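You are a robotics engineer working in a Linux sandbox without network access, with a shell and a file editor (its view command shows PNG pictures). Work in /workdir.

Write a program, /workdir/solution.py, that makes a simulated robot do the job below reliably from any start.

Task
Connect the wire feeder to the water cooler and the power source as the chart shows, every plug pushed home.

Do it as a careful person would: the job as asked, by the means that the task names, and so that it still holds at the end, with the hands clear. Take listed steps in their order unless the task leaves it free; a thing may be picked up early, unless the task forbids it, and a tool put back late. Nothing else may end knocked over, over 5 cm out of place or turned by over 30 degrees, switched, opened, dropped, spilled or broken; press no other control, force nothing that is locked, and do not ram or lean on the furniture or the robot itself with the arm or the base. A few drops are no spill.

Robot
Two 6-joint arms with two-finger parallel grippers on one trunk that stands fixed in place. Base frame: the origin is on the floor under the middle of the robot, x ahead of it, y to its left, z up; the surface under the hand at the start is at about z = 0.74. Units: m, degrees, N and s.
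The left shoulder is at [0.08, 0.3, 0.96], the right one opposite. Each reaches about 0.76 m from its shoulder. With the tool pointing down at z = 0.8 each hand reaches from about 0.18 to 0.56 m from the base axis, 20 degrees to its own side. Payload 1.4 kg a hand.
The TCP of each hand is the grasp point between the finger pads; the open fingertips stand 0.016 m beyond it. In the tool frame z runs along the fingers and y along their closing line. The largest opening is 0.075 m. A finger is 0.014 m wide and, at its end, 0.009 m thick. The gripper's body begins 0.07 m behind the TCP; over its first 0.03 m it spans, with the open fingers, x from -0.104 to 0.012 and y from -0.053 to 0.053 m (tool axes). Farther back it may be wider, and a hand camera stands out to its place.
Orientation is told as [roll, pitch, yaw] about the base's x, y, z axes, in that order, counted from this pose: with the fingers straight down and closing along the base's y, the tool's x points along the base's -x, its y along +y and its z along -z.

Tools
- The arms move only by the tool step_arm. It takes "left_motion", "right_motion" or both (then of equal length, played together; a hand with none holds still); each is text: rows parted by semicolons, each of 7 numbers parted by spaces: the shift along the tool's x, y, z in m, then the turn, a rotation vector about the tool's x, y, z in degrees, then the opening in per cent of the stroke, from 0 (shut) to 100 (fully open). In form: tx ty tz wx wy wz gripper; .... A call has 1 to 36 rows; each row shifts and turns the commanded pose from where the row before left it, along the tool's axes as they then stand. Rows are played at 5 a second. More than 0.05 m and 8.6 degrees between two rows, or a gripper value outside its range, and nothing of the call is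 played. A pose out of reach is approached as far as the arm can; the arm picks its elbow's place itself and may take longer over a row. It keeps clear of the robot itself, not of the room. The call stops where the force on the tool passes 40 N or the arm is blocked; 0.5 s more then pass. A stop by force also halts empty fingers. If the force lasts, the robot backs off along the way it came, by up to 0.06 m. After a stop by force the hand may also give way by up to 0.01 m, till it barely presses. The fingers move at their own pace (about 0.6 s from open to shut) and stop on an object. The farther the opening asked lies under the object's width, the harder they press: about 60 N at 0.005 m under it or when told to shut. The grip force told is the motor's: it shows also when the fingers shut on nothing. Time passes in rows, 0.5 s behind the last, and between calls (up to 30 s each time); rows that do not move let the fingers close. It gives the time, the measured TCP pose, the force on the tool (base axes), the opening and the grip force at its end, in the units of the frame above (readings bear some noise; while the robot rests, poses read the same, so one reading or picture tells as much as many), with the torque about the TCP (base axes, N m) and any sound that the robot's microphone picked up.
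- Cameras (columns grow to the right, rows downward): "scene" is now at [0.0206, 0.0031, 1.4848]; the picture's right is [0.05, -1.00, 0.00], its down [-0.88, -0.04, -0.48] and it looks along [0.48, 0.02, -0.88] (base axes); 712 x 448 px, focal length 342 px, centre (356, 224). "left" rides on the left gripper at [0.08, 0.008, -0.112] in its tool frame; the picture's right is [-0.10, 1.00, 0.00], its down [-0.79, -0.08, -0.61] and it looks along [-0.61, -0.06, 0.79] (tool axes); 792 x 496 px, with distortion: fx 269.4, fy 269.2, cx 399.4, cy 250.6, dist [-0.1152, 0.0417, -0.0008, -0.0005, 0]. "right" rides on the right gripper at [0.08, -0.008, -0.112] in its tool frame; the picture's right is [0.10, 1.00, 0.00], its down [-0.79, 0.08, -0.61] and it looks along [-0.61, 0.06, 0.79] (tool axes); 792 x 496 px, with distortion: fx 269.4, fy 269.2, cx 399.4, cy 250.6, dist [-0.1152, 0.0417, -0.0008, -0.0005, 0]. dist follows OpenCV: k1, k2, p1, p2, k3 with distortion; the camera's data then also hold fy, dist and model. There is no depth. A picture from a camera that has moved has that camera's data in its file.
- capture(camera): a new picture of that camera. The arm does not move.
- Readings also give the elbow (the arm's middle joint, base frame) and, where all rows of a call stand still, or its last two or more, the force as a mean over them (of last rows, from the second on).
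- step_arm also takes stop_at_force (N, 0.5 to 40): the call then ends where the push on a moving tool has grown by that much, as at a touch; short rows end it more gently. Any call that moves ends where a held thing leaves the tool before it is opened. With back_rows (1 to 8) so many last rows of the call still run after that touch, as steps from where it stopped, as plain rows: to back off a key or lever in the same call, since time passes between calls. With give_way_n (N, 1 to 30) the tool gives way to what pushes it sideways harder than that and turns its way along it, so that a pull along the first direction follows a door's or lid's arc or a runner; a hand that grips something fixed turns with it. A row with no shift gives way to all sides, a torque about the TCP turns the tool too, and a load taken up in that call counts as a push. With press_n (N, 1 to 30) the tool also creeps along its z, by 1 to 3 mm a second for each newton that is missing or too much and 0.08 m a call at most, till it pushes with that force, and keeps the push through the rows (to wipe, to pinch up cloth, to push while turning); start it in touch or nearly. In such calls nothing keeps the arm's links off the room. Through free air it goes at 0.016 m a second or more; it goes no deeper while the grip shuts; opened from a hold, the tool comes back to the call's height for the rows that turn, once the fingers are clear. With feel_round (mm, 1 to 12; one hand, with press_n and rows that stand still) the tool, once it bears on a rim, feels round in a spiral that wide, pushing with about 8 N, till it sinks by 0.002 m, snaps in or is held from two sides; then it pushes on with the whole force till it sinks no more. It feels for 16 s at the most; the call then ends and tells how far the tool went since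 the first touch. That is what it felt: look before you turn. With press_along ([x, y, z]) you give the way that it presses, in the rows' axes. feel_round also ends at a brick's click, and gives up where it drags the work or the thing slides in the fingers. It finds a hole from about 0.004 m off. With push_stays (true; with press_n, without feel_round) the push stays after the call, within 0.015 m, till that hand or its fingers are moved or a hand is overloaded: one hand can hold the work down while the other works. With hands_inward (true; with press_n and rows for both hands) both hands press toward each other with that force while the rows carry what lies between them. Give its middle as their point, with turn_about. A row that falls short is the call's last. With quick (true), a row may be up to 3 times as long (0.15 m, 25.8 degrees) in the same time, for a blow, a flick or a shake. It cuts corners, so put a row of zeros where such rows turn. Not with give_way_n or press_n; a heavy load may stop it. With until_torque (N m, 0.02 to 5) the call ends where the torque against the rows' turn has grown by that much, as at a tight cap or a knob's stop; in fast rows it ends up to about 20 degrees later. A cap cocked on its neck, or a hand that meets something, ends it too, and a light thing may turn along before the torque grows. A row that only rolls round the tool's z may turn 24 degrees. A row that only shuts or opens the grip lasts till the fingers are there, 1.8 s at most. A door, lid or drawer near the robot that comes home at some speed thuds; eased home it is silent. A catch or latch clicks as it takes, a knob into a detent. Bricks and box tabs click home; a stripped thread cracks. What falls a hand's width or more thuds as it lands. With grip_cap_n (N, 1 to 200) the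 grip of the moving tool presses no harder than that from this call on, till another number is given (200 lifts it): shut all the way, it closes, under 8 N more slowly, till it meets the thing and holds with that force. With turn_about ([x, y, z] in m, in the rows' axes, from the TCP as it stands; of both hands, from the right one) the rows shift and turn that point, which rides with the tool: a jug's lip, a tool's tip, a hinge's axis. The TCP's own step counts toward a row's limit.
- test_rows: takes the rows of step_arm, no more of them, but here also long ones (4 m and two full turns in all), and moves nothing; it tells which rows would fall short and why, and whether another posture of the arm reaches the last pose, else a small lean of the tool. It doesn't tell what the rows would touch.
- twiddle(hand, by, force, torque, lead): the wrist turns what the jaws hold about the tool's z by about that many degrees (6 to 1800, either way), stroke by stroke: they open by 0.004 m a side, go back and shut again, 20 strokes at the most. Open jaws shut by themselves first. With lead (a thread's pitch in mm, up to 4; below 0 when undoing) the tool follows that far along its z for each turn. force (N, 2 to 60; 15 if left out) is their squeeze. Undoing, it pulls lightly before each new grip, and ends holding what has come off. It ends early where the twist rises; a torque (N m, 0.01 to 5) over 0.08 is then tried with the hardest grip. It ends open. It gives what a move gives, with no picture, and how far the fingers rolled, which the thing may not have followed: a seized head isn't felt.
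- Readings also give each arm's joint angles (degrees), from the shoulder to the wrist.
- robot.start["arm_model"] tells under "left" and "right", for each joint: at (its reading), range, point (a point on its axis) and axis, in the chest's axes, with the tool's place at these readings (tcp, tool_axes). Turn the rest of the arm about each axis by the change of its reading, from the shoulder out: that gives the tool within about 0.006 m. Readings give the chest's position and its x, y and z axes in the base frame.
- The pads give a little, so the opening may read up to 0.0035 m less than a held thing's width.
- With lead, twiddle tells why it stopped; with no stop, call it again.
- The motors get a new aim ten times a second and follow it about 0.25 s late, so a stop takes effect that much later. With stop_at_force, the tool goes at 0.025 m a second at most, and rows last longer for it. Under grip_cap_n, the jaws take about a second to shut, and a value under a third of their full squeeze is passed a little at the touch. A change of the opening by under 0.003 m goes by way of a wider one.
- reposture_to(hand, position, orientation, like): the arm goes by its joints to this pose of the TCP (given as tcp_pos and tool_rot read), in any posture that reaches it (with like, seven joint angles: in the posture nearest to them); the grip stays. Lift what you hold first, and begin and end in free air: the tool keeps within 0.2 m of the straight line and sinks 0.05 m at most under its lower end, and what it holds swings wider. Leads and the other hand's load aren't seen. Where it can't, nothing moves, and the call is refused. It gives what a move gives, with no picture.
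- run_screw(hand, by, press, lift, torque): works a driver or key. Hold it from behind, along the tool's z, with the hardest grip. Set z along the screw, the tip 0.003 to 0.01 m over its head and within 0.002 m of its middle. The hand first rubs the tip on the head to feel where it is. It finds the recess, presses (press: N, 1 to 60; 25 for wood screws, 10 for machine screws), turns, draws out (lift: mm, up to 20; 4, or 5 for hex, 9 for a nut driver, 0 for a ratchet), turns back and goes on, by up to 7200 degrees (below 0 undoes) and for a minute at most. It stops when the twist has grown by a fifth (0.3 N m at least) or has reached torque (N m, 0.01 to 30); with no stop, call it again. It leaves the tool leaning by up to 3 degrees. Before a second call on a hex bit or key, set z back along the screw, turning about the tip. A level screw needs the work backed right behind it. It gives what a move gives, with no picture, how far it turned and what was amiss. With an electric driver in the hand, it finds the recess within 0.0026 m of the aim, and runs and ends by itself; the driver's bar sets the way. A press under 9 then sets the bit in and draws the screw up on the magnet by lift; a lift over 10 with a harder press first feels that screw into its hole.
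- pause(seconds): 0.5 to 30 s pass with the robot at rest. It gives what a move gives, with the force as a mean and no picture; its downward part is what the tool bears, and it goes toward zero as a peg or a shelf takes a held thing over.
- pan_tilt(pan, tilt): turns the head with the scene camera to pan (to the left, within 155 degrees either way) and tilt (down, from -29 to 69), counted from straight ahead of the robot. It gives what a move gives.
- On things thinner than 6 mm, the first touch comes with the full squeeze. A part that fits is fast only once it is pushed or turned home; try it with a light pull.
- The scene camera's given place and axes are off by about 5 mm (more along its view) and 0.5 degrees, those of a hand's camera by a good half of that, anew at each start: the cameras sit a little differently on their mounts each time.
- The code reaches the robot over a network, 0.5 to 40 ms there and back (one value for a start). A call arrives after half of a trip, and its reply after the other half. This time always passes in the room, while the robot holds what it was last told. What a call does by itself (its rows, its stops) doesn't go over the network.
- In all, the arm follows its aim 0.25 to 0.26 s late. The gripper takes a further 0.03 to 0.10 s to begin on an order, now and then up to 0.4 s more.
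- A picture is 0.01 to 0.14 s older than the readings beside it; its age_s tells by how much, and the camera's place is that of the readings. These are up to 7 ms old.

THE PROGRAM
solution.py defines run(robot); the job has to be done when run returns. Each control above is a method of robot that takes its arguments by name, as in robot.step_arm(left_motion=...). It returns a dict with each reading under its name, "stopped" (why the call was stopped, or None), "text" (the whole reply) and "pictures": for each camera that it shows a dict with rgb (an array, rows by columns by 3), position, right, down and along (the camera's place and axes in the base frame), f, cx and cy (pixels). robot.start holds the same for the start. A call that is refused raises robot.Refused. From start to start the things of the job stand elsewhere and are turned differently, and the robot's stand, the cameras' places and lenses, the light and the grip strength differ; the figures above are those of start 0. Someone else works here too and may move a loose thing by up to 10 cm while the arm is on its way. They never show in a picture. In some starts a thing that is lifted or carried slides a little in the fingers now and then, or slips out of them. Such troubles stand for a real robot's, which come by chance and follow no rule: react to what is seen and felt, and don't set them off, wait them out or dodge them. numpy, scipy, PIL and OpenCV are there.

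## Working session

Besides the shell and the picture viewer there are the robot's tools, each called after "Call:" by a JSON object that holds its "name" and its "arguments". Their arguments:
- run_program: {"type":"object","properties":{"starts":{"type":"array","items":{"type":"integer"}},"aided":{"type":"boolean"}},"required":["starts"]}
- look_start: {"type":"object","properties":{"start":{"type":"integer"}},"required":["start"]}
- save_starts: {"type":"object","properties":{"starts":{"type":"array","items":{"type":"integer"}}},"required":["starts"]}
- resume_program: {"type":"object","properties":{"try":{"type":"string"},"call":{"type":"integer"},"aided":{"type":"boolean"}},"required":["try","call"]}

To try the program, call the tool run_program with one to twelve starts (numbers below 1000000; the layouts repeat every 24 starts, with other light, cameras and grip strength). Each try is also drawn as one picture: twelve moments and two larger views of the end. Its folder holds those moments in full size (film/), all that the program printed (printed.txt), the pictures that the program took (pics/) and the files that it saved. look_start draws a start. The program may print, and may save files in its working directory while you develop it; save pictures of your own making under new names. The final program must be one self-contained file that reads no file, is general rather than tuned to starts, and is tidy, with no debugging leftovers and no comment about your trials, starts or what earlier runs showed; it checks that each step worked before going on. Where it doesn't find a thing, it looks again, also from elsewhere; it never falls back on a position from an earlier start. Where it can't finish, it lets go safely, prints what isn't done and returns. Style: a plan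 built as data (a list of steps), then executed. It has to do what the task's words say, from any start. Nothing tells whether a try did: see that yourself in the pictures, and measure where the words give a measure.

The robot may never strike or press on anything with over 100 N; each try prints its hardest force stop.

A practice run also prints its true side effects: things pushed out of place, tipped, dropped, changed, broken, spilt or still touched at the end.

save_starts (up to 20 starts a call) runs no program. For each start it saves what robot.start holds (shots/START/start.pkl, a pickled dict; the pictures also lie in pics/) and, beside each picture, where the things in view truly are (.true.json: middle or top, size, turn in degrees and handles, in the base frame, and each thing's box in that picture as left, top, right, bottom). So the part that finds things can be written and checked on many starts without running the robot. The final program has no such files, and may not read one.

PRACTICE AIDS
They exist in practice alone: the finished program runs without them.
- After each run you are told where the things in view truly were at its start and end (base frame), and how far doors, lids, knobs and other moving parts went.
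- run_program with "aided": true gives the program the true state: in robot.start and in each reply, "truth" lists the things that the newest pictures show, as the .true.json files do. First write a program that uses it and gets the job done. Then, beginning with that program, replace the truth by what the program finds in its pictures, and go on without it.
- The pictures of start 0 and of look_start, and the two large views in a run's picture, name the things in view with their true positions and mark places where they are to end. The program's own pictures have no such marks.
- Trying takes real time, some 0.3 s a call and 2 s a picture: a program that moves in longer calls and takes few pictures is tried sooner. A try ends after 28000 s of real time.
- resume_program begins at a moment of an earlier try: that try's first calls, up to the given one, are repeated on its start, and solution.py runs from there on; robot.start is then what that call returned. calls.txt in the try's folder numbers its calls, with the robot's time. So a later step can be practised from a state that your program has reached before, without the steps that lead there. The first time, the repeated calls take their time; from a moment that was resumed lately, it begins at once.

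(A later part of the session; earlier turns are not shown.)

```bash
cd /workdir; cat src/p4*.py
```

```text
# ------------------------------------------------------------------------------ plugs and cables

SPINE_STEP = 0.012
PLUG_MATCH = 0.25


def parts_met(lead, plugs, origin, rays):
    """For each plug pose (at its tip, x ahead) and each ray, the part that it meets first, or -1."""
    start = apply(np.swapaxes(plugs.axes, -1, -2), origin - plugs.at).astype(np.float32)
    ox, oy, oz = start.T[..., None]
    dx, dy, dz = np.moveaxis((np.swapaxes(plugs.axes, -1, -2) @ rays.T).astype(np.float32), 1, 0)
    square = dy * dy + dz * dz
    closest = -(oy * dy + oz * dz) / square
    miss = (oy * dz - oz * dy) ** 2 / square
    nearest, met = np.full(dx.shape, np.inf, np.float32), np.full(dx.shape, -1)
    for index, (front, back, first, last, _) in enumerate(lead.parts):
        half = np.sqrt(np.maximum((((first + last) / 2 * MM) ** 2 - miss) / square, 0))
        a, b = (-front * MM - ox) / dx, (-back * MM - ox) / dx
        enter = np.maximum(closest - half, np.minimum(a, b))
        hit = (enter < np.minimum(closest + half, np.maximum(a, b))) & (enter < nearest)
        nearest, met = np.where(hit, enter, nearest), np.where(hit, index, met)
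    return met


def fit_plug(sight, lead, pose_at, spread, firmness):
    """Fits a plug's shape, posed by pose_at(x), to a picture. Returns its pose and a match from -1 to 1."""
    match = sight.matcher(lead, pose_at(np.zeros((1, len(spread))))[0], 2 * spread[1] + 0.002)
    best, _ = climb(lambda x: match(pose_at(x)) - firmness * np.square(x / spread).sum(1), np.zeros(len(spread)), spread,
                    rounds=8, keep=5, brood=14)
    return pose_at(best[None])[0], float(match(pose_at(best[None]))[0])


def fit_hanging(sights, lead, guess, doubt):
    """Fits a plug in the air, whose place is known but for so much doubt, to pictures. Returns its pose, its cable's and a match."""
    middle = level(lead.length / 2, 0, 0, 0)
    cable = replace(lead, parts=((0, 120, *lead.parts[-1][2:]),), radius=lead.cable_radius)
    spread = np.array([0.004, 0.003, 0.004, 3 * DEG, 3 * DEG, 2 * DEG, 2 * DEG])

    def poses(x):
        plugs = (guess @ middle.inverse()).nudged(np.insert(x[:, :5], 3, 0, axis=1)) @ middle
        return plugs, (plugs @ level(-lead.length, 0, 0, 0)).nudged(np.column_stack([0 * x[:, :4], x[:, 5:]]))

    def resemblance(x):
        return sum(sight.resembles(lead, poses(x)[0]) for sight in sights) - np.square(x[:, :3] / doubt) @ [4, 1, 1]

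    def match(x):
        return np.mean([matcher(pose) for pair in matchers for matcher, pose in zip(pair, poses(x))], 0)

    across = np.arange(-doubt, doubt, 0.004)
    best, _ = climb(resemblance, grid(across[::3] / 2, across, across, *[[0]] * 4), 0.003 * (np.arange(7) < 3), rounds=5)
    for share in (1, 0.4):
        plugs, cables = poses(best[None])
        matchers = [(sight.matcher(lead, plugs[0], 0.008 * share), sight.matcher(cable, cables[0], 0.014 * share)) for sight in sights]
        best, _ = climb(lambda x: match(x) - 0.002 * np.square(x / spread)[:, 3:].sum(1), best, share * spread, rounds=7, keep=5, brood=18)
    plugs, cables = poses(best[None])
    return plugs[0], cables[0], float(match(best[None])[0])


def plug_probes(lead):
    """(behind the tip, to the side, toward the camera, weight) of test points on and round a plug, by look."""
    probes = {part[4]: [] for part in lead.parts}
    for front, back, first, last, look in lead.parts:
        radius, body = (first + last) / 2 * MM, first * MM > 0.9 * lead.radius and look == lead.look
        for behind in np.linspace(front + 3, back - 3, 4 if body else 2) * MM:
            probes[look].append((behind, 0, radius, 1 if body else 1.5))
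            for way in (-1, 1):
                if body:
                    probes[look].append((behind, way * 0.65 * radius, 0.75 * radius, 1))
                    probes[look].append((behind, way * (radius + 0.004), 0, -0.5))
                elif look == lead.look or front == 0:
                    probes[lead.look].append((behind, way * (radius + 0.005), 0, -0.5))
    probes[lead.look].append((-0.006, 0, 0, -1))
    return {look: np.array(points) for look, points in probes.items()}


@dataclass
class Sighting:
    """One end of a lead: poses along it from the plug's tip backward, and which of them were seen."""
    plug: Pose
    match: float
    spine: Pose
    behind: np.ndarray
    shown: np.ndarray
    bench: "Bench" = field(repr=False)

    @property
    def credit(self):
        """The match, less something where no cable shows right behind the plug."""
        return self.match - 0.3 * (1 - self.shown[self.behind > 0.085][:8].mean())


class Sight:
    """What one picture shows where it is not hidden."""

    def __init__(self, view, hidden=0):
        self.view = view
        self.evidence = view.evidence((view.robot | hidden) > 0, 0.5)

    def shows(self, look, points):
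        """From -1 to 1: whether these points have that look; 0 where they cannot be seen."""
        uv, inside = self.view.project(points)
        return 2 * sample(self.evidence[look], uv) * inside

    def spill(self, look, points):
        """From 0 to 1: whether that look, or one like it, goes on at these points beside a lead."""
        return sample(self.view.looks["neutral" if look in ("dark", "light") else look], self.view.project(points)[0])

    def resembles(self, lead, plugs):
        """A quick and rough measure of how much there seems to be a plug at these poses."""
        aside = unit(np.cross(plugs.ahead, self.view.pose.at - plugs.at))
        frames = Pose(plugs.at, np.stack([-plugs.ahead, aside, np.cross(aside, plugs.ahead)], -1))
        return sum(self.shows(look, frames.points(at[:, :3])) @ at[:, 3] for look, at in plug_probes(lead).items())

    def rise_of(self, lead, plug):
        """How much higher than at this pose the front of a plug shows, seen from behind between the fingers."""
        rises, around = np.arange(-0.012, 0.009, 0.0002), np.linspace(-30, 30, 9) * DEG
        rim = np.column_stack([np.full(9, -lead.body[0]), lead.radius * np.sin(around), lead.radius * np.cos(around)])
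        return rises[np.argmax(np.cumsum(self.shows(lead.look, plug.points(rim + rises[:, None, None] * UP)).mean(1)))]

    def matcher(self, lead, guess, slack):
        """A function that tells from -1 to 1 how well plugs at poses near the guess match the picture."""
        view, room = self.view, lead.radius + slack
        near = np.zeros(view.robot.shape, np.uint8)
        fill_hull(near, view.project(guess.points(grid((-lead.parts[-1][1] * MM - 0.004, 0.008), (-room, room), (-room, room))))[0])
        rows, columns = np.nonzero(near)
        if len(rows) < 20:
            return lambda plugs: np.zeros(len(plugs.at))
        pick = RANDOM.integers(len(rows), size=2500)
        uv = np.column_stack([columns[pick], rows[pick]]) + RANDOM.uniform(-0.5, 0.5, (len(pick), 2))
        rays = view.rays_at(uv)
        gains = np.array([sample(self.evidence[part[4]], uv) for part in lead.parts] + [np.zeros(len(uv))])
        area = max(1, (parts_met(lead, guess[None], view.pose.at, rays) >= 0).sum())
        return lambda plugs: 2 * gains[parts_met(lead, plugs, view.pose.at, rays), np.arange(len(uv))].sum(1) / area


class Bench(Sight):
    """What one picture shows of the bench top."""

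    def __init__(self, view, calibration, seated=()):
        rays = view.rays(2)
        reach = (TABLE + 0.015 - view.pose.at[2]) / np.minimum(rays[..., 2], -1e-3)
        cooler = calibration.panel("cooler")
        zones = Box(cooler, (-0.40, -0.98, -0.1), (-0.02, WALL, 0.1)), Box(cooler, (-0.1, -0.76, -0.1), (0.16, WALL, 0.1))
        hidden = np.all([zone.distance(view.pose.at + rays * reach[..., None]) > 0 for zone in zones], 0)
        for box in calibration.boxes(seated):
            hidden |= box.hit_by(view.pose.at, rays) < reach
        super().__init__(view, view.enlarged(hidden))
        self.found = {}

    def spots(self, look, height, radius, count):
        """Places on the bench, the thickest patches of that look first."""
        rows, columns = np.nonzero(self.evidence[look] > 0.1)
        if len(rows) == 0:
            return np.zeros((0, 3))
        pick = RANDOM.permutation(len(rows))[:20000]
        rays = self.view.rays_at(np.column_stack([columns[pick], rows[pick]]))
        points = self.view.pose.at + rays * ((height - self.view.pose.at[2]) / np.minimum(rays[:, 2:], -1e-3))
        points = points[np.unique(np.rint(points / 0.005), axis=0, return_index=True)[1]]
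        ring = spin(2, np.arange(8) * np.pi / 4)[..., 0]
        inner, outer = (self.shows(look, points[:, None] + k * radius * ring).mean(1) for k in (0.7, 3))
        return points[np.argsort(0.6 * outer - inner)[:count]]

    def plugs(self, lead):
        """The plugs of this lead that lie in view, as (pose, match), the best first."""
        height = TABLE + lead.radius
        middle = np.array([-lead.body.mean(), 0, 0])

        def pose_at(x):
            return level(x[:, 0], x[:, 1], height, x[:, 2]) @ Pose(-middle, np.eye(3))

        def score(x):
            return self.resembles(lead, pose_at(x))

        spots = self.spots(lead.look, height, lead.radius, 300)
        starts = np.array([(x, y, heading) for x, y, _ in spots for heading in np.arange(20) * np.pi / 10])
        marks = score(starts) if len(starts) else np.zeros(0)
        found = []
        while len(found) < 3 and (marks > 0).any():
            close = np.linalg.norm(starts[:, :2] - starts[np.argmax(marks), :2], axis=1) < 0.03
            x, _ = climb(score, starts[close], [0.003, 0.003, 6 * DEG], rounds=5)
            marks[close | (np.linalg.norm(starts[:, :2] - x[:2], axis=1) < 0.03)] = -1
            plug, match = fit_plug(self, lead, lambda d: pose_at(x + d), np.array([0.002, 0.002, 3 * DEG]), 0.001)
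            flanks = grid(-lead.length * np.array([0.1, 0.4, 0.7, 1]), np.array([-1, 1]) * (lead.radius + 0.01), [0])
            found.append((plug, match - self.spill(lead.look, plug.points(flanks)).mean()))
        found.sort(key=lambda plug: -plug[1])
        middles = [plug.points([middle])[0] for plug, _ in found]
        return [found[i] for i in range(len(found))
                if all(np.linalg.norm(middles[i] - better) > 0.035 for better in middles[:i])]

    def trace(self, lead, start, length):
        """Follows a cable along the x of the start pose. Returns poses along it and how well each shows."""
        height, side = TABLE + lead.cable_radius, lead.cable_radius + 0.007
        paths = np.array([[[start.at[0], start.at[1], start.heading, 0, 0]]])
        marks = np.zeros(1)
        bends = np.arange(-4, 5) * 5 * DEG
        for _ in range(round(length / SPINE_STEP)):
            parent, bend = np.repeat(np.arange(len(paths)), len(bends)), np.tile(bends, len(paths))
            x, y, heading, last_bend, _ = paths[parent, -1].T
            heading = heading + bend
            step = level(x + SPINE_STEP * np.cos(heading), y + SPINE_STEP * np.sin(heading), height, heading)
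            shown = self.shows(lead.look, step.points([(-0.006, 0, 0), (0, 0.002, 0), (0, -0.002, 0)])).mean(1)
            spill = self.spill(lead.look, step.points([(0, side, 0), (0, -side, 0)])).max(1)
            shown = np.where(shown > 0, shown * (1 - 0.9 * spill), np.maximum(shown, -0.5))
            marks = marks[parent] + shown - 2 * bend ** 2 - 2 * (bend - last_bend) ** 2
            paths = np.concatenate([paths[parent], np.column_stack([step.at[:, :2], heading, bend, shown])[:, None]], 1)
            order = np.argsort(-marks)
            cells = np.rint(paths[order, -1, :3] / [0.003, 0.003, 8 * DEG])
            keep = order[np.sort(np.unique(cells, axis=0, return_index=True)[1])[:120]]
            paths, marks = paths[keep], marks[keep]
        x, y, heading, _, shown = paths[0, 1:].T
        return level(x, y, height, heading), shown

    def sighting(self, lead, plug, match):
        """A plug in view with the cable behind it."""
        rear = plug @ level(-lead.length, 0, 0, np.pi)
        cable, shown = self.trace(lead, rear, CABLE_LENGTH)
        on_plug = np.arange(lead.pin + 0.014, lead.length - 0.004, 0.008)
        spine = level(*np.vstack([plug.at - on_plug[:, None] * plug.ahead, cable.at]).T,
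                      np.r_[np.full(len(on_plug), plug.heading), cable.heading + np.pi])
        behind = np.r_[on_plug, lead.length + SPINE_STEP * np.arange(1, len(shown) + 1)]
        return Sighting(plug, match, spine, behind, np.r_[np.ones(len(on_plug)), shown] > 0.3, self)

    def ends(self, lead):
        """The sightings of this lead's plugs, the most credible first."""
        if lead.look not in self.found:
            ends = [self.sighting(lead, plug, match) for plug, match in self.plugs(lead) if match > PLUG_MATCH]
            self.found[lead.look] = sorted((end for end in ends if end.credit > PLUG_MATCH - 0.1), key=lambda end: -end.credit)
        return list(self.found[lead.look])

    def lost_ends(self, lead):
        """Where a cable in view passes out of sight, each taken as an end with its plug just beyond."""
        spots = self.spots(lead.look, TABLE + lead.cable_radius, lead.cable_radius, 300)
        if len(spots) < 10:
            return []
        index, heading = grid(np.arange(len(spots)), np.arange(18) * np.pi / 18).T
        seeds = level(*spots[index.astype(int)].T, heading)
        shown = self.shows(lead.look, seeds.points(grid(np.arange(-0.03, 0.031, 0.006), (-0.011, 0, 0.011), [0])))
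        seed = seeds[np.argmax(shown.reshape(len(index), -1, 3).mean(1) @ [-0.5, 1, -0.5])]
        ends = []
        for way in (0, np.pi):
            cable, shown = self.trace(lead, seed @ level(0, 0, 0, way), CABLE_LENGTH)
            last = np.argmax(np.cumsum(shown - 0.15))
            end = self.sighting(lead, cable[last] @ level(lead.length + 0.01, 0, 0, 0), 0.0)
            end.shown &= end.behind > lead.length
            if end.shown.sum() > 6:
                ends.append(end)
        return ends

    def plug_near(self, lead, plug):
        """The plug that lies about where it is expected, and its match."""
        middle = level(lead.length / 2, 0, 0, 0)
        return fit_plug(self, lead, lambda x: plug @ middle.inverse() @ level(x[:, 0], x[:, 1], 0, x[:, 2]) @ middle,
                        np.array([0.006, 0.006, 4 * DEG]), 0.01)

    def cable_near(self, lead, pose):
        """The stretch of cable that lies nearest to where it is expected, and how well it shows."""
        along = np.linspace(-0.025, 0.025, 9)

        def pose_at(x):
            return pose @ level(0, x[:, 0], 0, x[:, 1])

        def score(x):
            stretch = pose_at(x)
            on = self.shows(lead.look, stretch.points(grid(along, np.array([-0.7, 0, 0.7]) * lead.cable_radius, [0])))
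            beside = self.spill(lead.look, stretch.points(grid(along, np.array([-2, 2]) * lead.cable_radius, [0])))
            return on.mean(1) - beside.mean(1) - 4 * np.abs(x[:, 0])

        x, shown = climb(score, grid(np.arange(-0.03, 0.031, 0.002), np.arange(-24, 25, 8) * DEG), [0.001, 3 * DEG], 4)
        return pose_at(x[None])[0], shown

    def clutter(self, lead, poses, places):
        """From 0 to 1: how much of other leads lies at these places (ahead, aside) about the poses."""
        points = poses.points(np.concatenate([places, np.zeros_like(places[..., :1])], -1))
        points[..., 2] = TABLE + 0.006
        looks = {other.look for other in LEADS.values()} - {lead.look}
        return np.minimum(3 * np.max([self.shows(look, points) for look in looks], 0).clip(0).mean(-1), 1)
```

```bash
cd /workdir; cat src/p5*.py
```

```text
# ------------------------------------------------------------------------------ moving the arms

PARKED = np.array([0, -15, 78, 62, 90, 0]) * DEG
JOINT_LEVER = np.array([0.4, 0.45, 0.35, 0.25, 0.2, 0.12])
ROW_SHIFT, ROW_TURN = 0.048, 8.4 * DEG
FINGER_COUNT = 2 * len(FINGER_BALLS)


class Setback(Exception):
    """Something did not work out; the step can be tried again."""


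def other(side):
    return "left" if side == "right" else "right"


def rows_needed(start, end):
    cosine = (np.sum(start.axes * end.axes, (-2, -1)) - 1) / 2
    return np.maximum(np.linalg.norm(end.at - start.at, axis=-1) / ROW_SHIFT,
                      np.arccos(np.clip(cosine, -1, 1)) / ROW_TURN)


class Body:
    """The robot's readings and commands. Its poses are as the arms read them, not calibrated."""

    def __init__(self, robot):
        self.robot = robot
        self.popped = False
        self.note(robot.start)
        self.aim = dict(self.read)
        self.grip = {side: STROKE for side in SIDES}

    def note(self, reply):
        self.read, self.opening, self.force = {}, {}, {}
        for side in SIDES:
            turned = Rotation.from_euler("xyz", reply[side + "_tool_rot"], degrees=True).as_matrix()
            self.read[side] = Pose(np.array(reply[side + "_tcp_pos"], float), turned @ np.diag([-1.0, 1, -1]))
            self.opening[side] = float(reply[side + "_opening"])
            self.force[side] = np.array(reply[side + "_contact_force"], float)
        self.heard = " ".join(line for line in reply["text"].splitlines() if line.startswith("heard"))
        self.popped |= "pop" in self.heard

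    def play(self, paths, pace=1.0, rest=0, **options):
        """Takes the commanded poses, in step, along straight lines through the paths, then rests for some rows."""
        rows = {side: [] for side in paths}
        for poses in zip(*paths.values()):
            count = int(max(rows_needed(self.aim[side], pose) for side, pose in zip(paths, poses)) / pace) + 1
            for side, pose in zip(paths, poses):
                line = self.aim[side].toward(pose, np.linspace(0, 1, count + 1))
                steps = line[:-1].inverse() @ line[1:]
                rows[side] += list(np.column_stack([steps.at, turn_vector(steps.axes) / DEG]))
                self.aim[side] = pose
        texts = {side: [" ".join(f"{value:.5f}" for value in (*row, min(100 * self.grip[side] / STROKE, 100)))
                        for row in rows[side] + [np.zeros(6)] * rest] for side in paths}
        for first in range(0, max(map(len, texts.values())), 36):
            try:
                reply = self.robot.step_arm(**{side + "_motion": ";".join(texts[side][first:first + 36]) for side in paths}, **options)
                self.note(reply)
                trouble = reply["stopped"]
            except self.robot.Refused as refusal:
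                trouble = f"refused: {refusal}"
            if trouble:
                self.aim.update({side: self.read[side] for side in paths})
                raise Setback(f"a move was {trouble}")

    def move(self, paths, **options):
        """Like play, but counted from where the tools have got to, which takes out their lag."""
        self.aim.update({side: self.read[side] for side in paths})
        self.play(paths, **options)

    def wait(self, seconds):
        self.note(self.robot.pause(seconds=seconds))

    def set_grip(self, side, opening):
        self.grip[side] = opening
        self.play({side: []}, rest=2)


def gap_between(balls, far_balls):
    """How much farther apart two arms are than they have to be."""
    (centres, radii), (far_centres, far_radii) = balls, far_balls
    apart = np.linalg.norm(centres[..., ::2, None, :] - far_centres[..., None, ::2, :], axis=-1)
    return (apart - radii[::2, None] - far_radii[::2]).min((-2, -1)) - 0.03


def socket_outlet(calibration, colour, machine):
    """Where the cable leaves a plug that sits in this socket."""
    lead = LEADS[colour]
    return calibration.socket(machine, colour) @ level(lead.pin - lead.length, 0, 0, np.pi)


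def hanging_loop(first, last):
    """Points along the drooping cable between two outlets."""
    t = np.linspace(0, 1, 24)[:, None]
    arm = 0.75 * (CABLE_LENGTH - 0.7 * np.linalg.norm(first.at - last.at))
    bulge = 3 * t * (1 - t) * arm * ((1 - t) * first.ahead + t * last.ahead)
    return first.at + t * t * (3 - 2 * t) * (last.at - first.at) + bulge - 0.05 * (4 * t * (1 - t)) ** 1.5 * UP


def dangling(outlets, length):
    """Poses, with x onward, along a cable that hangs free from an outlet. The first index counts along it."""
    lengths = np.linspace(0, length, 31).reshape((-1,) + (1,) * outlets.heading.ndim)
    slant = np.arccos(np.clip(-outlets.ahead[..., 2], -1, 1)) * np.exp(-lengths / BEND_LENGTH)
    steps = np.stack([np.sin(slant), 0 * slant, -np.cos(slant)], -1) * length / 30
    return Pose(outlets.at, spin(2, outlets.heading)) @ Pose(np.cumsum(steps, 0) - (steps + steps[0]) / 2, spin(1, np.pi / 2 - slant))


class Room:
    """What one arm has to keep clear of: firm things, the other arm's balls, and the leads that hang from their sockets."""

    def __init__(self, side, calibration, seated, far_balls=None, far_lead=-UP):
        self.side, self.calibration, self.far_balls = side, calibration, far_balls
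        self.firm = [*calibration.boxes(seated), *TRUNK, *SHOULDERS,
                     Box(calibration.panel("cooler"), (-0.5, WALL + 0.02, -1), (1, 1, 1))]
        outlets = [[socket_outlet(calibration, *end) for end in seated if end[0] == colour] for colour in LEADS]
        self.loops = np.vstack([far_lead] + [hanging_loop(ends[0], ends[-1]) for ends in outlets if ends])

    def leeway(self, q):
        """How far the joints are from their limits, counted as a gap."""
        read = self.calibration.read_joints(self.side, q)
        return 0.15 * np.minimum(read - JOINT_RANGE[:, 0], JOINT_RANGE[:, 1] - read).min(-1) - overstretched(q)

    def reaches(self, tools):
        return self.leeway(self.calibration.joints(self.side, tools)) > 0.002

    def least_turn(self, angles, tools_at):
        """For many tool poses that depend on an angle: the smallest that lets the arm reach at ease, and its merit."""
        angles = np.array(angles) * DEG
        leeway = np.array([self.leeway(self.calibration.joints(self.side, tools_at(angle))) for angle in angles])
        merit = np.where(leeway > 0.002, np.minimum(leeway - 0.014, 0), -1) - 0.012 * np.abs(angles)[:, None]
        return angles[merit.argmax(0)], merit.max(0)

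    def clearance(self, q, opening):
        """The least gap between the arm and anything firm."""
        centres, radii = self.calibration.balls(self.side, q, opening)
        gap = np.min([box.distance(centres) for box in self.firm], 0)
        gap[..., -len(WRIST_BALLS) - 9:] -= 0.006
        gap[..., -2:] += 0.05
        over_bench = centres[..., 2] - TABLE + 0.03 * (np.arange(len(radii)) < FINGER_COUNT)
        least = np.minimum((np.minimum(gap, over_bench) - radii).min(-1), self.leeway(q))
        return least if self.far_balls is None else np.minimum(least, gap_between((centres, radii), self.far_balls))

    def clearance_at(self, tools, opening):
        return self.clearance(self.calibration.joints(self.side, tools), opening)

    def across_to_loops(self, spines, alongs):
        """The least distance, seen from above, between the hanging leads and some points along each spine."""
        return distances(spines.points(grid(alongs, [0], [0]))[..., :2], self.loops[:, :2]).min((-2, -1))

    def gap_to_loops(self, tools, balls):
        """The least gap between the hanging leads and some balls (x, y, z, radius) that ride on the tool."""
        return (distances(tools.points(balls[:, :3]), self.loops).min(-1) - balls[:, 3]).min(-1) - 0.012


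@dataclass
class Mover:
    """An arm about to move. Its load is some points, in the tool's frame, on a lead that it carries: the first on the cable."""
    room: Room
    opening: float
    load: np.ndarray


class Router:
    """Finds clear ways for one arm or for both. Joint angles have one row for each mover.

    Where two movers carry a lead, or one does and its other end is tied to a place, the ends stay within the tether's length.
    """

    def __init__(self, movers, ties, tether):
        self.movers, self.ties, self.tether = movers, ties, tether
        self.calibration = movers[0].room.calibration
        self.sides = [mover.room.side for mover in movers]

    def tools(self, q):
        return [self.calibration.tool(side, q[..., i, :]) for i, side in enumerate(self.sides)]

    def joints(self, tools):
        return np.stack([self.calibration.joints(side, tool) for side, tool in zip(self.sides, tools)], -2)

    def gaps(self, q):
        """Columns of gaps that must stay open, followed by each mover's gap to the lying and hanging leads."""
        firm, soft, ties = [], [], list(self.ties)
        for i, (mover, tool) in enumerate(zip(self.movers, self.tools(q))):
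            firm.append(mover.room.clearance(q[:, i], mover.opening))
            balls = np.vstack([hand_balls(mover.opening), np.column_stack([mover.load, np.full(len(mover.load), 0.02)])])
            low = (tool.points(balls[:, :3])[..., 2] - balls[:, 3]).min(1) - TABLE - 0.025
            soft.append(np.minimum(mover.room.gap_to_loops(tool, balls), low) + 0.01)
            if len(mover.load):
                carried = tool.points(mover.load)
                firm.append(np.min([carried[..., 2] - TABLE] + [box.distance(carried) - 0.008 for box in mover.room.firm], 0)[:, 1:].min(1))
                ties.append(carried[:, 0])
        if len(self.movers) == 2:
            firm.append(gap_between(*(self.calibration.balls(side, q[:, i], 0.03) for i, side in enumerate(self.sides))))
        if len(ties) == 2:
            firm.append(self.tether - np.linalg.norm(ties[0] - ties[1], axis=-1))
        return np.stack(firm + soft, -1)

    def climb_out(self, q):
        """The joint angles straight above these, for each mover as far up as is clear and is needed."""
        count, heights = len(self.movers), []
        for i in range(count):
            lifts = 0.01 * np.arange(15)[:, None] * (np.arange(count) == i)
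            gap = self.gaps(self.joints([tool.moved(lift[:, None] * UP) for tool, lift in zip(self.tools(q), lifts.T)]))
            fine = (gap >= np.minimum(gap[0] - 0.003, 0.012))[:, :-count].all(1) & np.r_[True, gap[:-1, i - count] < 0.02]
            heights.append(0.01 * max(np.argmin(np.r_[fine, False]) - 1, 0))
        return self.joints([tool.moved(height * UP) for tool, height in zip(self.tools(q), heights)])

    def straight(self, start, goal, shares):
        """Joint angles along the way on which the tools go straight."""
        return self.joints([a.toward(b, shares) for a, b in zip(self.tools(start), self.tools(goal))])

    def rows_between(self, start, goal):
        rows = max(rows_needed(a, b) for a, b in zip(self.tools(start), self.tools(goal)))
        return self.straight(start, goal, np.linspace(0, 1, int(np.ceil(rows / 0.9 - 0.001)) + 1))[1:]

    def route(self, start, goal):
        """Joint angles, a row apart, along a clear way that rises out of the leads and sinks among them upright."""
        rise, descent = self.climb_out(start), self.climb_out(goal)
        for margin, mind_leads in ((0.02, True), (0.012, True), (0.012, False), (0.005, False)):
            detour = self.detour(rise, descent, margin, mind_leads)
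            if detour is not None:
                corners = [start, rise, *detour, descent, goal]
                return np.vstack([self.rows_between(a, b) for a, b in zip(corners[:-1], corners[1:])])
        raise Setback("there is no clear way")

    def vias(self, start, goal):
        """Random joint angles round the way that is straight in the joints, and round the one that is straight in the room."""
        shares = RANDOM.uniform(size=200)
        vias = RANDOM.permutation(np.vstack([start + shares[:, None, None] * (goal - start), self.straight(start, goal, shares)]))
        vias[::2, -1] = RANDOM.permutation(vias[::2, -1])
        vias += RANDOM.uniform(0, 0.7, (400, 1, 1)) ** 3 * (PARKED - vias) * [0, 1, 1, 1, 0, 0]
        return vias + RANDOM.uniform(0, 0.25, (400, 1, 1)) ** 2 * RANDOM.normal(size=vias.shape) / JOINT_LEVER

    def detour(self, start, goal, margin, mind_leads):
        """Corners between two sets of joint angles that keep the gaps open by a margin, except near the ends; or None."""
        def distance(a, b):
            return np.linalg.norm((a - b) * JOINT_LEVER, axis=-1).max(-1)

        ends = np.array([start, goal])
        at_ends = self.gaps(ends)

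        def clear(q):
            wanted = np.minimum((at_ends + 0.1 * distance(q[:, None], ends)[..., None]).min(1) - 0.003, margin)
            wanted[:, -len(self.movers):] -= 0.007 if mind_leads else 1
            return (self.gaps(q) >= wanted).all(1)

        def passable(a, b):
            line = self.straight(a, b, np.linspace(0, 1, int(distance(a, b) / 0.015) + 3))
            return (np.abs(np.diff(line, axis=0)) < 20 * DEG).all() and clear(line).all()

        for lift in (0, 0.03, 0.06, 0.09):
            over_start, over_goal = self.joints([tool.moved(lift * UP) for tool in self.tools(ends)])
            if passable(over_start, over_goal) and passable(start, over_start) and passable(over_goal, goal):
                return [over_start, over_goal]
        vias = self.vias(start, goal)
        nodes = np.vstack([ends, vias[clear(vias)][:40]])
        cost = distance(nodes[:, None], nodes) ** 1.2 + 0.02
        checked = set()
        for _ in range(80):
            onward = dijkstra(cost, indices=1, return_predecessors=True)[1]
            if onward[0] < 0:
                break
            chain = [0]
            while chain[-1] != 1:
                chain.append(onward[chain[-1]])
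            for a, b in set(zip(chain[:-1], chain[1:])) - checked:
                if not passable(nodes[a], nodes[b]):
                    cost[a, b] = cost[b, a] = np.inf
                    break
                checked.add((a, b))
            else:
                return nodes[chain[1:-1]]
        return None
```

```bash
cd /workdir; cat src/p6*.py
```

```text
# ------------------------------------------------------------------------------ choosing holds

ENOUGH_ROOM = 0.002
PLENTY_OF_ROOM = 0.014
RESTING_BEND = 0.085
ABOUT_TURN = level(0, 0, 0, np.pi)
DOWNWARD = Pose(np.zeros(3), spin(1, np.pi / 2))


def grasp(spine, radius, lean, roll):
    """The tool that holds a lying lead there, with a fingertip on the bench, and the tool lifted from there."""
    axes = tool_axes(spine.heading, lean, roll)
    upward = (spin(2, spine.heading) @ spin(0, roll))[..., 2]
    height = 0.003 * np.abs(axes[..., 2, 0]) + (radius + 0.003) * np.abs(axes[..., 2, 1]) - 0.017 * axes[..., 2, 2]
    tool = Pose(spine.at + ((TABLE + height - spine.at[..., 2]) / upward[..., 2])[..., None] * upward, axes)
    return tool, tool.moved(0.065 * upward - 0.012 * spine.ahead)


def open_for(radius):
    return 2 * radius + 0.013


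@dataclass
class Hold:
    """A way to hold one end of a lead: by its plug, ready for a socket, or just so as to move it.

    The spine is the pose on the lying lead between the fingers, so far behind the plug's tip, with x toward it. The hand
    faces the same way unless it is flipped. The cable is what there is of it between the hold and the lead's other plug.
    """
    side: str
    colour: str
    machine: str
    sighting: Sighting
    spine: Pose
    behind: float
    radius: float
    flip: float
    lean: float
    roll: float
    cable: float
    merit: float
    ready: bool = False
    plug: Pose = None
    width: float = 0.0

    @property
    def lead(self):
        return LEADS[self.colour]

    def tools_at(self, spine, roll=None):
        return grasp(spine @ level(0, 0, 0, self.flip), self.radius, self.lean, self.roll if roll is None else roll)

    @property
    def in_hand(self):
        """The spine in the tool's frame."""
        spine = level(0, 0, TABLE + self.radius, 0)
        return self.tools_at(spine, 0.0)[0].inverse() @ spine

    def outlet(self, spine):
        """Where the cable sets out toward the lead's other end."""
        return spine @ level(min(self.behind - self.lead.length, 0), 0, 0, np.pi)

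    @property
    def hanging_length(self):
        return self.cable + self.lead.length

    @property
    def load(self):
        tip = self.in_hand.points([(min(self.behind, 0.12), 0, 0)])
        return np.vstack([self.outlet(self.in_hand).points([(STIFF_END, 0, 0)]), tip])


def other_machine(colour, machine):
    return next(name for name, _ in CHART[colour] if name != machine)


def machine_for(colour, side):
    return next(machine for machine, _ in CHART[colour] if own_side(colour, machine) == side)


def own_side(colour, machine):
    """Which of a lead's two sockets, the left or the right, is the one in this machine."""
    order = list(MACHINES)
    return "left" if order.index(machine) < order.index(other_machine(colour, machine)) else "right"


def tether_length(cable):
    return cable - 2 * STIFF_END - 0.02


def resting_curve(calibration, colour, machine, length):
    """The pose, so far along the cable, of a lead that sits in this machine and bends round toward its other one."""
    way = SIDES[own_side(colour, machine)]
    angle = min(length / RESTING_BEND, np.pi / 2)
    aside = length + RESTING_BEND * (1 - np.cos(angle) - angle)
    return socket_outlet(calibration, colour, machine) @ level(RESTING_BEND * np.sin(angle), way * aside, 0, way * angle)


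def station(calibration, side):
    """Where a plug's tip is best laid for the arm on that side: out at the end of the row of machines, pointing away."""
    if side == "left":
        return calibration.front @ level(-0.19, bench_end(calibration) - 0.03, 0, np.pi / 2)
    return calibration.front @ level(-0.18, -0.5, 0, -np.pi / 2)


def bench_end(calibration):
    return (calibration.front.inverse() @ calibration.panel("cooler")).at[1] + WALL


def off_the_bench(calibration, points):
    """How far points lie outside the free strip between the machines and the bench's edge."""
    return Box(calibration.front, (-0.22, -0.62, -1), (-0.07, bench_end(calibration) - 0.02, 1)).distance(points).clip(0)


def nominal_plug(lead):
    """Where a plug lies in the tool's frame when it is held ready."""
    tool, _ = grasp(level(0, 0, TABLE + lead.radius, 0), lead.radius, lead.lean, 0.0)
    return tool.inverse() @ level(lead.hold_at, 0, TABLE + lead.radius, 0)


def room_to_grasp(room, tools, radius):
    opening = open_for(np.max(radius))
    return np.minimum(np.minimum(*(room.clearance_at(tool, opening) for tool in tools)), PLENTY_OF_ROOM)


def crowding(room, bench, lead, spine, radius, tool):
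    """How much other leads are in the way of a hand that comes down on this one, counted as a loss of room."""
    beside = grid((-0.006, 0.002, 0.01), (-0.012, -0.006, 0.006, 0.012))
    beside = beside + np.asarray(radius)[..., None, None] * np.sign(beside) * [0, 1]
    camera = tool @ level(*GRIPPER_BALLS[-1, :3], 0)
    under_camera = bench.clutter(lead, Pose(camera.at, spine.axes), grid((-0.012, 0, 0.012), (-0.016, -0.008, 0, 0.008, 0.016)))
    return (0.018 * bench.clutter(lead, spine, beside) + 0.008 * under_camera * (camera.at[..., 2] < TABLE + 0.045)
            + 0.5 * (0.005 - room.gap_to_loops(tool, hand_balls(0.03))).clip(0, 0.05))


def plug_crowding(bench, lead, plug):
    """The same for other leads that a plug rests on or against."""
    return 0.012 * bench.clutter(lead, plug, grid(-lead.length * np.linspace(0, 1.2, 7), np.linspace(-1, 1, 5) * (lead.radius + 0.003)))


def plugging_pose(room, lead, socket, held):
    """The socket, rolled about its axis so that the hand has most room, and how much that is."""
    rolls = np.arange(-50, 51, 5) * DEG
    mouths = socket @ Pose(np.zeros(3), spin(0, rolls))
    gap = np.min([room.clearance_at(mouths.moved(depth * socket.ahead) @ held.inverse(), opening)
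                  for depth, opening in ((lead.pin, open_for(lead.radius)), (-0.04, 2 * lead.radius))], 0)
    gap[overstretched(room.calibration.joints(room.side, mouths.moved(0.04 * socket.ahead) @ held.inverse()))] = -1
    best = np.argmax(np.minimum(gap, 0.008) - 0.005 * np.abs(rolls))
    return mouths[best], gap[best]


def ready_holds(room, colour, machine, sighting):
    """The holds from which a plug can be pushed into a socket."""
    lead = LEADS[colour]
    rolls = np.arange(-30, 31, 7.5) * DEG
    spine = sighting.plug @ level(-lead.hold_at, 0, 0, 0)
    tools = grasp(spine, lead.radius, lead.lean, rolls)
    gap = room_to_grasp(room, tools, lead.radius)
    merit = (gap - 0.012 * np.abs(rolls) - plug_crowding(sighting.bench, lead, sighting.plug)
             - crowding(room, sighting.bench, lead, spine, lead.radius, tools[0]))
    return [Hold(room.side, colour, machine, sighting, spine, lead.hold_at, lead.radius, 0.0, lead.lean, rolls[i],
                 CABLE_LENGTH, merit[i], ready=True) for i in np.flatnonzero(gap > ENOUGH_ROOM)]


def moving_holds(room, colour, machine, sighting, anchor):
    """The holds for hoisting a lead or for laying its end elsewhere."""
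    lead = LEADS[colour]
    on_body = sighting.behind < lead.body[1] - 0.004
    usable = np.flatnonzero(sighting.shown & (on_body | (sighting.behind > lead.length + 0.015)))
    usable = np.r_[usable[:10], usable[10:24:2]]
    index, flip, lean, roll = grid(usable, (0, np.pi), np.arange(-20, 41, 20) * DEG, np.arange(-30, 31, 15) * DEG).T
    index = index.astype(int)
    spine, behind = sighting.spine[index], sighting.behind[index]
    radius = np.where(on_body, lead.radius, lead.cable_radius)[index]
    cable = CABLE_LENGTH - (behind - lead.length).clip(0)
    if anchor and sighting.match == 0:
        cable = np.minimum(cable, np.linalg.norm(spine.at - anchor.at, axis=1) + 0.02)
    tools = grasp(spine @ level(0, 0, 0, flip), radius, lean, roll)
    gap = room_to_grasp(room, tools, radius)
    merit = (gap - 0.03 * roll ** 2 - 0.005 * np.abs(roll) - 0.002 * np.abs(lean) - 0.05 * behind - 0.1 * (behind - 0.14).clip(0) - 0.01
             - crowding(room, sighting.bench, lead, spine, radius, tools[0]))
    pinches = on_body[index] | (np.abs(roll) < 20 * DEG)
    return [Hold(room.side, colour, machine, sighting, spine[i], behind[i], radius[i], flip[i], lean[i], roll[i],
                 cable[i], merit[i]) for i in np.flatnonzero(pinches & (gap > ENOUGH_ROOM))]


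def room_to_hover(room, hold, tools):
    """What there is of room for a hand that holds an end over the bench, as a merit."""
    tips = tools.points(hold.load)[:, 1]
    gap = np.min([room.clearance_at(tools, 2 * hold.radius)] + [box.distance(tips) - 0.01 for box in room.firm], 0)
    balls = np.vstack([hand_balls(2 * hold.radius), np.column_stack([hold.load, [0.01, 0.01]])])
    soft_gap = room.gap_to_loops(tools, balls)
    return np.where(gap > 0.008, np.minimum(gap, 0.02), -1) + np.minimum(soft_gap, 0.01) + 2 * np.minimum(soft_gap, 0)


def room_to_lay(room, bench, hold, spines, roll):
    """What there is of room on the bench for the hand and the end that it lays down, as a merit."""
    tools = hold.tools_at(spines, roll)
    gap = room_to_grasp(room, tools, hold.radius)
    tips = spines @ level(min(hold.behind, 0.2), 0, 0, 0)
    return (np.where(gap > ENOUGH_ROOM, gap / 2, -1) - crowding(room, bench, hold.lead, spines, hold.radius, tools[0]) / 2
            - (0.02 - np.min([box.distance(tips.at) for box in room.firm], 0)).clip(0) - plug_crowding(bench, hold.lead, tips))


def place_to_lay(room, bench, hold, taker, anchor):
    """Where to lay a held end so that the taker (a room) can then hold its plug ready: the spine and the roll.

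    That is near its station or, if the lead's other plug sits in its socket (the anchor), near its resting curve.
    """
    lead, calibration = hold.lead, room.calibration
    wanted = station(calibration, hold.side) @ level(-hold.behind, 0, 0, 0)
    if anchor:
        wanted = resting_curve(calibration, hold.colour, other_machine(hold.colour, hold.machine), hold.cable - 0.02)
    dx, dy, swing = grid(np.arange(-0.3, 0.081, 0.02), np.arange(-0.16, 0.161, 0.02), np.arange(-60, 61, 10) * DEG).T
    spines = wanted @ level(dx, dy, TABLE + hold.radius - wanted.at[2], swing)
    plugs = spines @ level(min(hold.behind, 0.2), 0, 0, 0)
    grips = plugs @ level(-lead.hold_at, 0, 0, 0)
    roll, ease = room.least_turn((0, -20, 20), lambda roll: hold.tools_at(spines, roll)[0])
    merit = (-0.06 * np.abs(dx) - 0.04 * np.abs(dy) - 0.012 * np.abs(swing) + ease
             - 0.4 * (off_the_bench(calibration, plugs.at) + off_the_bench(calibration, spines.at))
             - 0.3 * (0.03 - np.linalg.norm(spines.at - hold.spine.at, axis=1)).clip(0)
             - 0.3 * (0.04 - room.across_to_loops(grips, np.arange(-0.14, 0, 0.04))).clip(0)
             - 0.6 * (0.035 - room.across_to_loops(grips, np.arange(-0.02, 0.061, 0.02))).clip(0))
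    if anchor:
        ties = [outlet.points([(STIFF_END, 0, 0)])[..., 0, :] for outlet in (hold.outlet(spines), anchor)]
        merit -= np.linalg.norm(ties[0] - ties[1], axis=-1) > tether_length(hold.cable)
    keep = np.argsort(0.012 * RANDOM.uniform(size=len(merit)) - merit)[:600]
    spines, plugs, grips, roll = spines[keep], plugs[keep], grips[keep], roll[keep]
    tools = grasp(grips, lead.radius, lead.lean, 0.0)
    merit = (merit[keep] + room_to_lay(room, bench, hold, spines, roll) - crowding(room, bench, lead, grips, lead.radius, tools[0])
             + room_to_grasp(taker, tools, lead.radius).clip(-0.03)
             - 0.02 * bench.clutter(lead, plugs, grid(np.arange(-0.16, 0.01, 0.02), np.arange(-0.03, 0.031, 0.006))))
    best = np.argmax(merit)
    if merit[best] < -0.5:
        raise Setback("there is no place to lay it down")
    return spines[best], roll[best]


def holding_pose(room, hold, outlets, merit, coming_from=None):
    """The tool pose, with room and at ease, that puts a held end's outlet at the best of these poses.

    Coming from given joint angles, the wrist is not to turn by more than its straight way allows.
    """
    tools = outlets @ hold.outlet(hold.in_hand).inverse()
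    q = room.calibration.joints(room.side, tools)
    cramped = 0.03 * (-15 * DEG - q[:, 1]).clip(0) + 0.08 * (np.abs(q[:, 4] - np.pi / 2) - 50 * DEG).clip(0)
    merit = merit + np.minimum(room.leeway(q), 0.055) - ~room.reaches(tools) - cramped
    if coming_from is not None:
        merit -= 0.05 * (np.abs(q - coming_from)[:, 3:] - 80 * DEG).clip(0).sum(1)
    keep = np.argsort(-merit)[:600]
    merit = merit[keep] + RANDOM.uniform(0, 0.002, len(keep)) + room_to_hover(room, hold, tools[keep])
    if merit.max() < -0.5:
        raise Setback(f"there is no room for the {room.side} hand with its end")
    return tools[keep[np.argmax(merit)]]


def following_pose(room, hold, far):
    """Where a hand can hold its end at ease while the cable runs to it from a far outlet."""
    back, left, height, heading = grid(np.arange(0.1, 0.29, 0.02), np.arange(-0.66, 0.61, 0.02), (0.07, 0.1, 0.13, 0.16),
                                       np.arange(-120, 121, 10) * DEG).T
    spines = room.calibration.front @ level(-back, left, TABLE + height - SOCKET_ROW, heading)
    own = hold.outlet(spines)
    chord = own.at - far.at
    leaving, arriving = (wrapped(heading - np.arctan2(chord[:, 1], chord[:, 0])) for heading in (far.heading, spines.heading))
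    at_ease = 0.95 * hold.cable * (1 - (2 * leaving ** 2 - leaving * arriving + 2 * arriving ** 2) / 30)
    stretch = np.linalg.norm(chord + STIFF_END * (own.ahead - far.ahead), axis=1) - tether_length(hold.cable)
    merit = (-0.3 * np.abs(np.linalg.norm(chord, axis=1) - at_ease) - (stretch > -0.005) - 0.1 * height
             - 0.012 * (leaving ** 2 + leaving * arriving + arriving ** 2) - 0.2 * off_the_bench(room.calibration, spines.at))
    keep = np.argsort(-merit)[:12000]
    return holding_pose(room, hold, own[keep], merit[keep])


def attitudes(dips):
    """Poses at the origin whose x points every way at these dips (degrees), with every roll about it."""
    heading, dip, roll = grid(np.arange(0, 360, 15), dips, np.arange(0, 360, 15)).T * DEG
    return Pose(np.zeros(3), spin(2, heading) @ spin(1, dip) @ spin(0, roll))


def taking_poses(lead, plugs):
    """The tool poses by which a hand comes up to a hanging plug from the side of its z: afar, to either side, near, and holding it."""
    return [plugs @ Pose(MM * np.array([-up, aside, out]), spin(1, swing * DEG)) @ nominal_plug(lead).inverse()
            for up, aside, out, swing in ((40, 0, 85, 20), (25, 45, 65, 12), (25, -45, 65, 12), (10, 0, 40, 6), (0, 0, 0, 0))]


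def clear_of_cable(lead, plug, cable):
    """The pose from which to hold a hanging plug: its own, tipped so that the hand's camera does not push a bent cable."""
    grip = plug @ level(-lead.hold_at, 0, 0, 0)
    passing = (grip.inverse() @ cable).points([(-0.12, 0, 0)])[0]
    return grip @ Pose(np.zeros(3), spin(1, np.clip(passing[2] / -passing[0], 0, 5 * DEG))) @ level(lead.hold_at, 0, 0, 0)


def room_to_take(room, lead, plugs):
    return np.min([room.clearance_at(tools, 0.05) for tools in taking_poses(lead, plugs)], 0).clip(max=0.04)


def facing(room, lead, plug):
    """A hanging plug, rolled about its axis so that its z points to the side from which a hand can best take it."""
    plugs = plug @ Pose(np.zeros(3), spin(0, np.arange(-180, 180, 4) * DEG))
    gap = room_to_take(room, lead, plugs)
    if gap.max() < ENOUGH_ROOM:
        raise Setback("the hanging plug is out of reach")
    return plugs[np.argmax(gap)]


def hanging_spot(room, lead):
    """Where a plug is best hung up for this arm to take it: over the middle of the bench, and facing the hand."""
    way, front = SIDES[room.side], room.calibration.front
    back, aside, heading = grid(np.arange(0.11, 0.22, 0.02), np.arange(-0.1, 0.3, 0.03), np.arange(40, 150, 5) * DEG).T
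    plugs = front @ level(-back, way * aside, TABLE + 0.14 - SOCKET_ROW, 0)
    plugs = level(*plugs.at.T, way * heading) @ DOWNWARD
    merit = (room_to_take(room, lead, plugs) + distances(plugs.at, room.loops).min(1).clip(max=0.05)
             - 0.1 * np.abs(back - 0.17) - 0.1 * np.abs(plugs.at[:, 1]) + RANDOM.uniform(0, 0.003, len(back)))
    return plugs[np.argmax(merit)]


def hoisting_pose(room, hold, spot):
    """Where a hand holds its end so that the other plug hangs at a spot, with the cable bending away from the hand that is to
    take it there. If this hand keeps its hold, the two holds are to twist the cable little."""
    outlets = attitudes((0, 20, 40, 60, 75))
    outlets = outlets.moved(spot.at - dangling(outlets, hold.hanging_length).at[-1])
    sideways = outlets.ahead * [1, 1, 0]
    merit = 0.015 * (sideways @ spot.axes[:, 2]).clip(max=0) - 0.01 * np.linalg.norm(sideways, axis=1)
    if hold.ready:
        hand_side = outlets.heading - np.arctan2(outlets.axes[:, 2, 1], outlets.axes[:, 2, 2])
        merit += 0.01 * SIDES[hold.side] * wrapped(hand_side - np.pi)
    return holding_pose(room, hold, outlets, merit)


def leaving_pose(room, hold, outlet, spot):
    """Where a hand first hoists a lead, if loops lie over it on its way to the spot: short of them. Else None."""
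    front = room.calibration.front
    held, wanted = (front.inverse() @ outlet).at[1], (front.inverse() @ spot).at[1]
    way = np.sign(held - wanted)
    loops = way * front.inverse().points(room.loops[1:])[:, 1]
    between = loops[(loops > way * wanted) & (loops < way * held)]
    if len(between) == 0:
        return None
    outlets, beyond = attitudes((0, 20, 40, 60, 75)), between.max() - way * wanted + 0.07
    beyond = beyond + RANDOM.uniform(0, 0.15, len(outlets.at))
    tips = spot.at - 0.05 * UP + way * beyond[:, None] * front.axes[:, 1]
    outlets = outlets.moved(tips - dangling(outlets, hold.hanging_length).at[-1])
    return holding_pose(room, hold, outlets, 0.01 * outlets.ahead @ outlet.ahead - 0.1 * beyond)


def lowering_poses(room, hold, outlet, goal):
    """Poses by which a hand brings a hanging lead down toward a goal, so that it is drawn along the bench and not pushed."""
    foot = np.r_[dangling(outlet, hold.hanging_length).at[-1, :2], TABLE]
    for angle in (20 * DEG, 45 * DEG):
        slope = np.sin(angle) * unit((goal.at - foot) * [1, 1, 0]) + np.cos(angle) * UP
        outlets = attitudes((0, 20, 40, 60)).moved(foot + 0.95 * hold.hanging_length * slope)
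        yield holding_pose(room, hold, outlets, 0.03 * outlets.axes[:, 2, 2] - 0.05 * outlets.ahead @ slope)


def spread_pose(room, hold, middle, cable):
    """Where a hand holds its end when the lead sags between both hands, on either side of a middle."""
    inward = -SIDES[hold.side] * room.calibration.front.axes[:, 1]
    outlets = attitudes((0, 20, 40, 60)).moved(middle.at - 0.38 * cable * inward)
    return holding_pose(room, hold, outlets, 0.04 * outlets.ahead @ unit(inward - 0.7 * UP))


def releasing_pose(room, hold, far, cable, coming_from):
    """Where a hand can let go of its end so that it hangs still from a far outlet."""
    end = dangling(far, cable - 0.015)[-1]
    outlets = attitudes((-30, -45, -60, -75, -89))
    outlets = outlets.moved(end.at + 0.06 * (-end.ahead - outlets.ahead))
    return holding_pose(room, hold, outlets, -0.05 * outlets.ahead @ end.ahead, coming_from)
```

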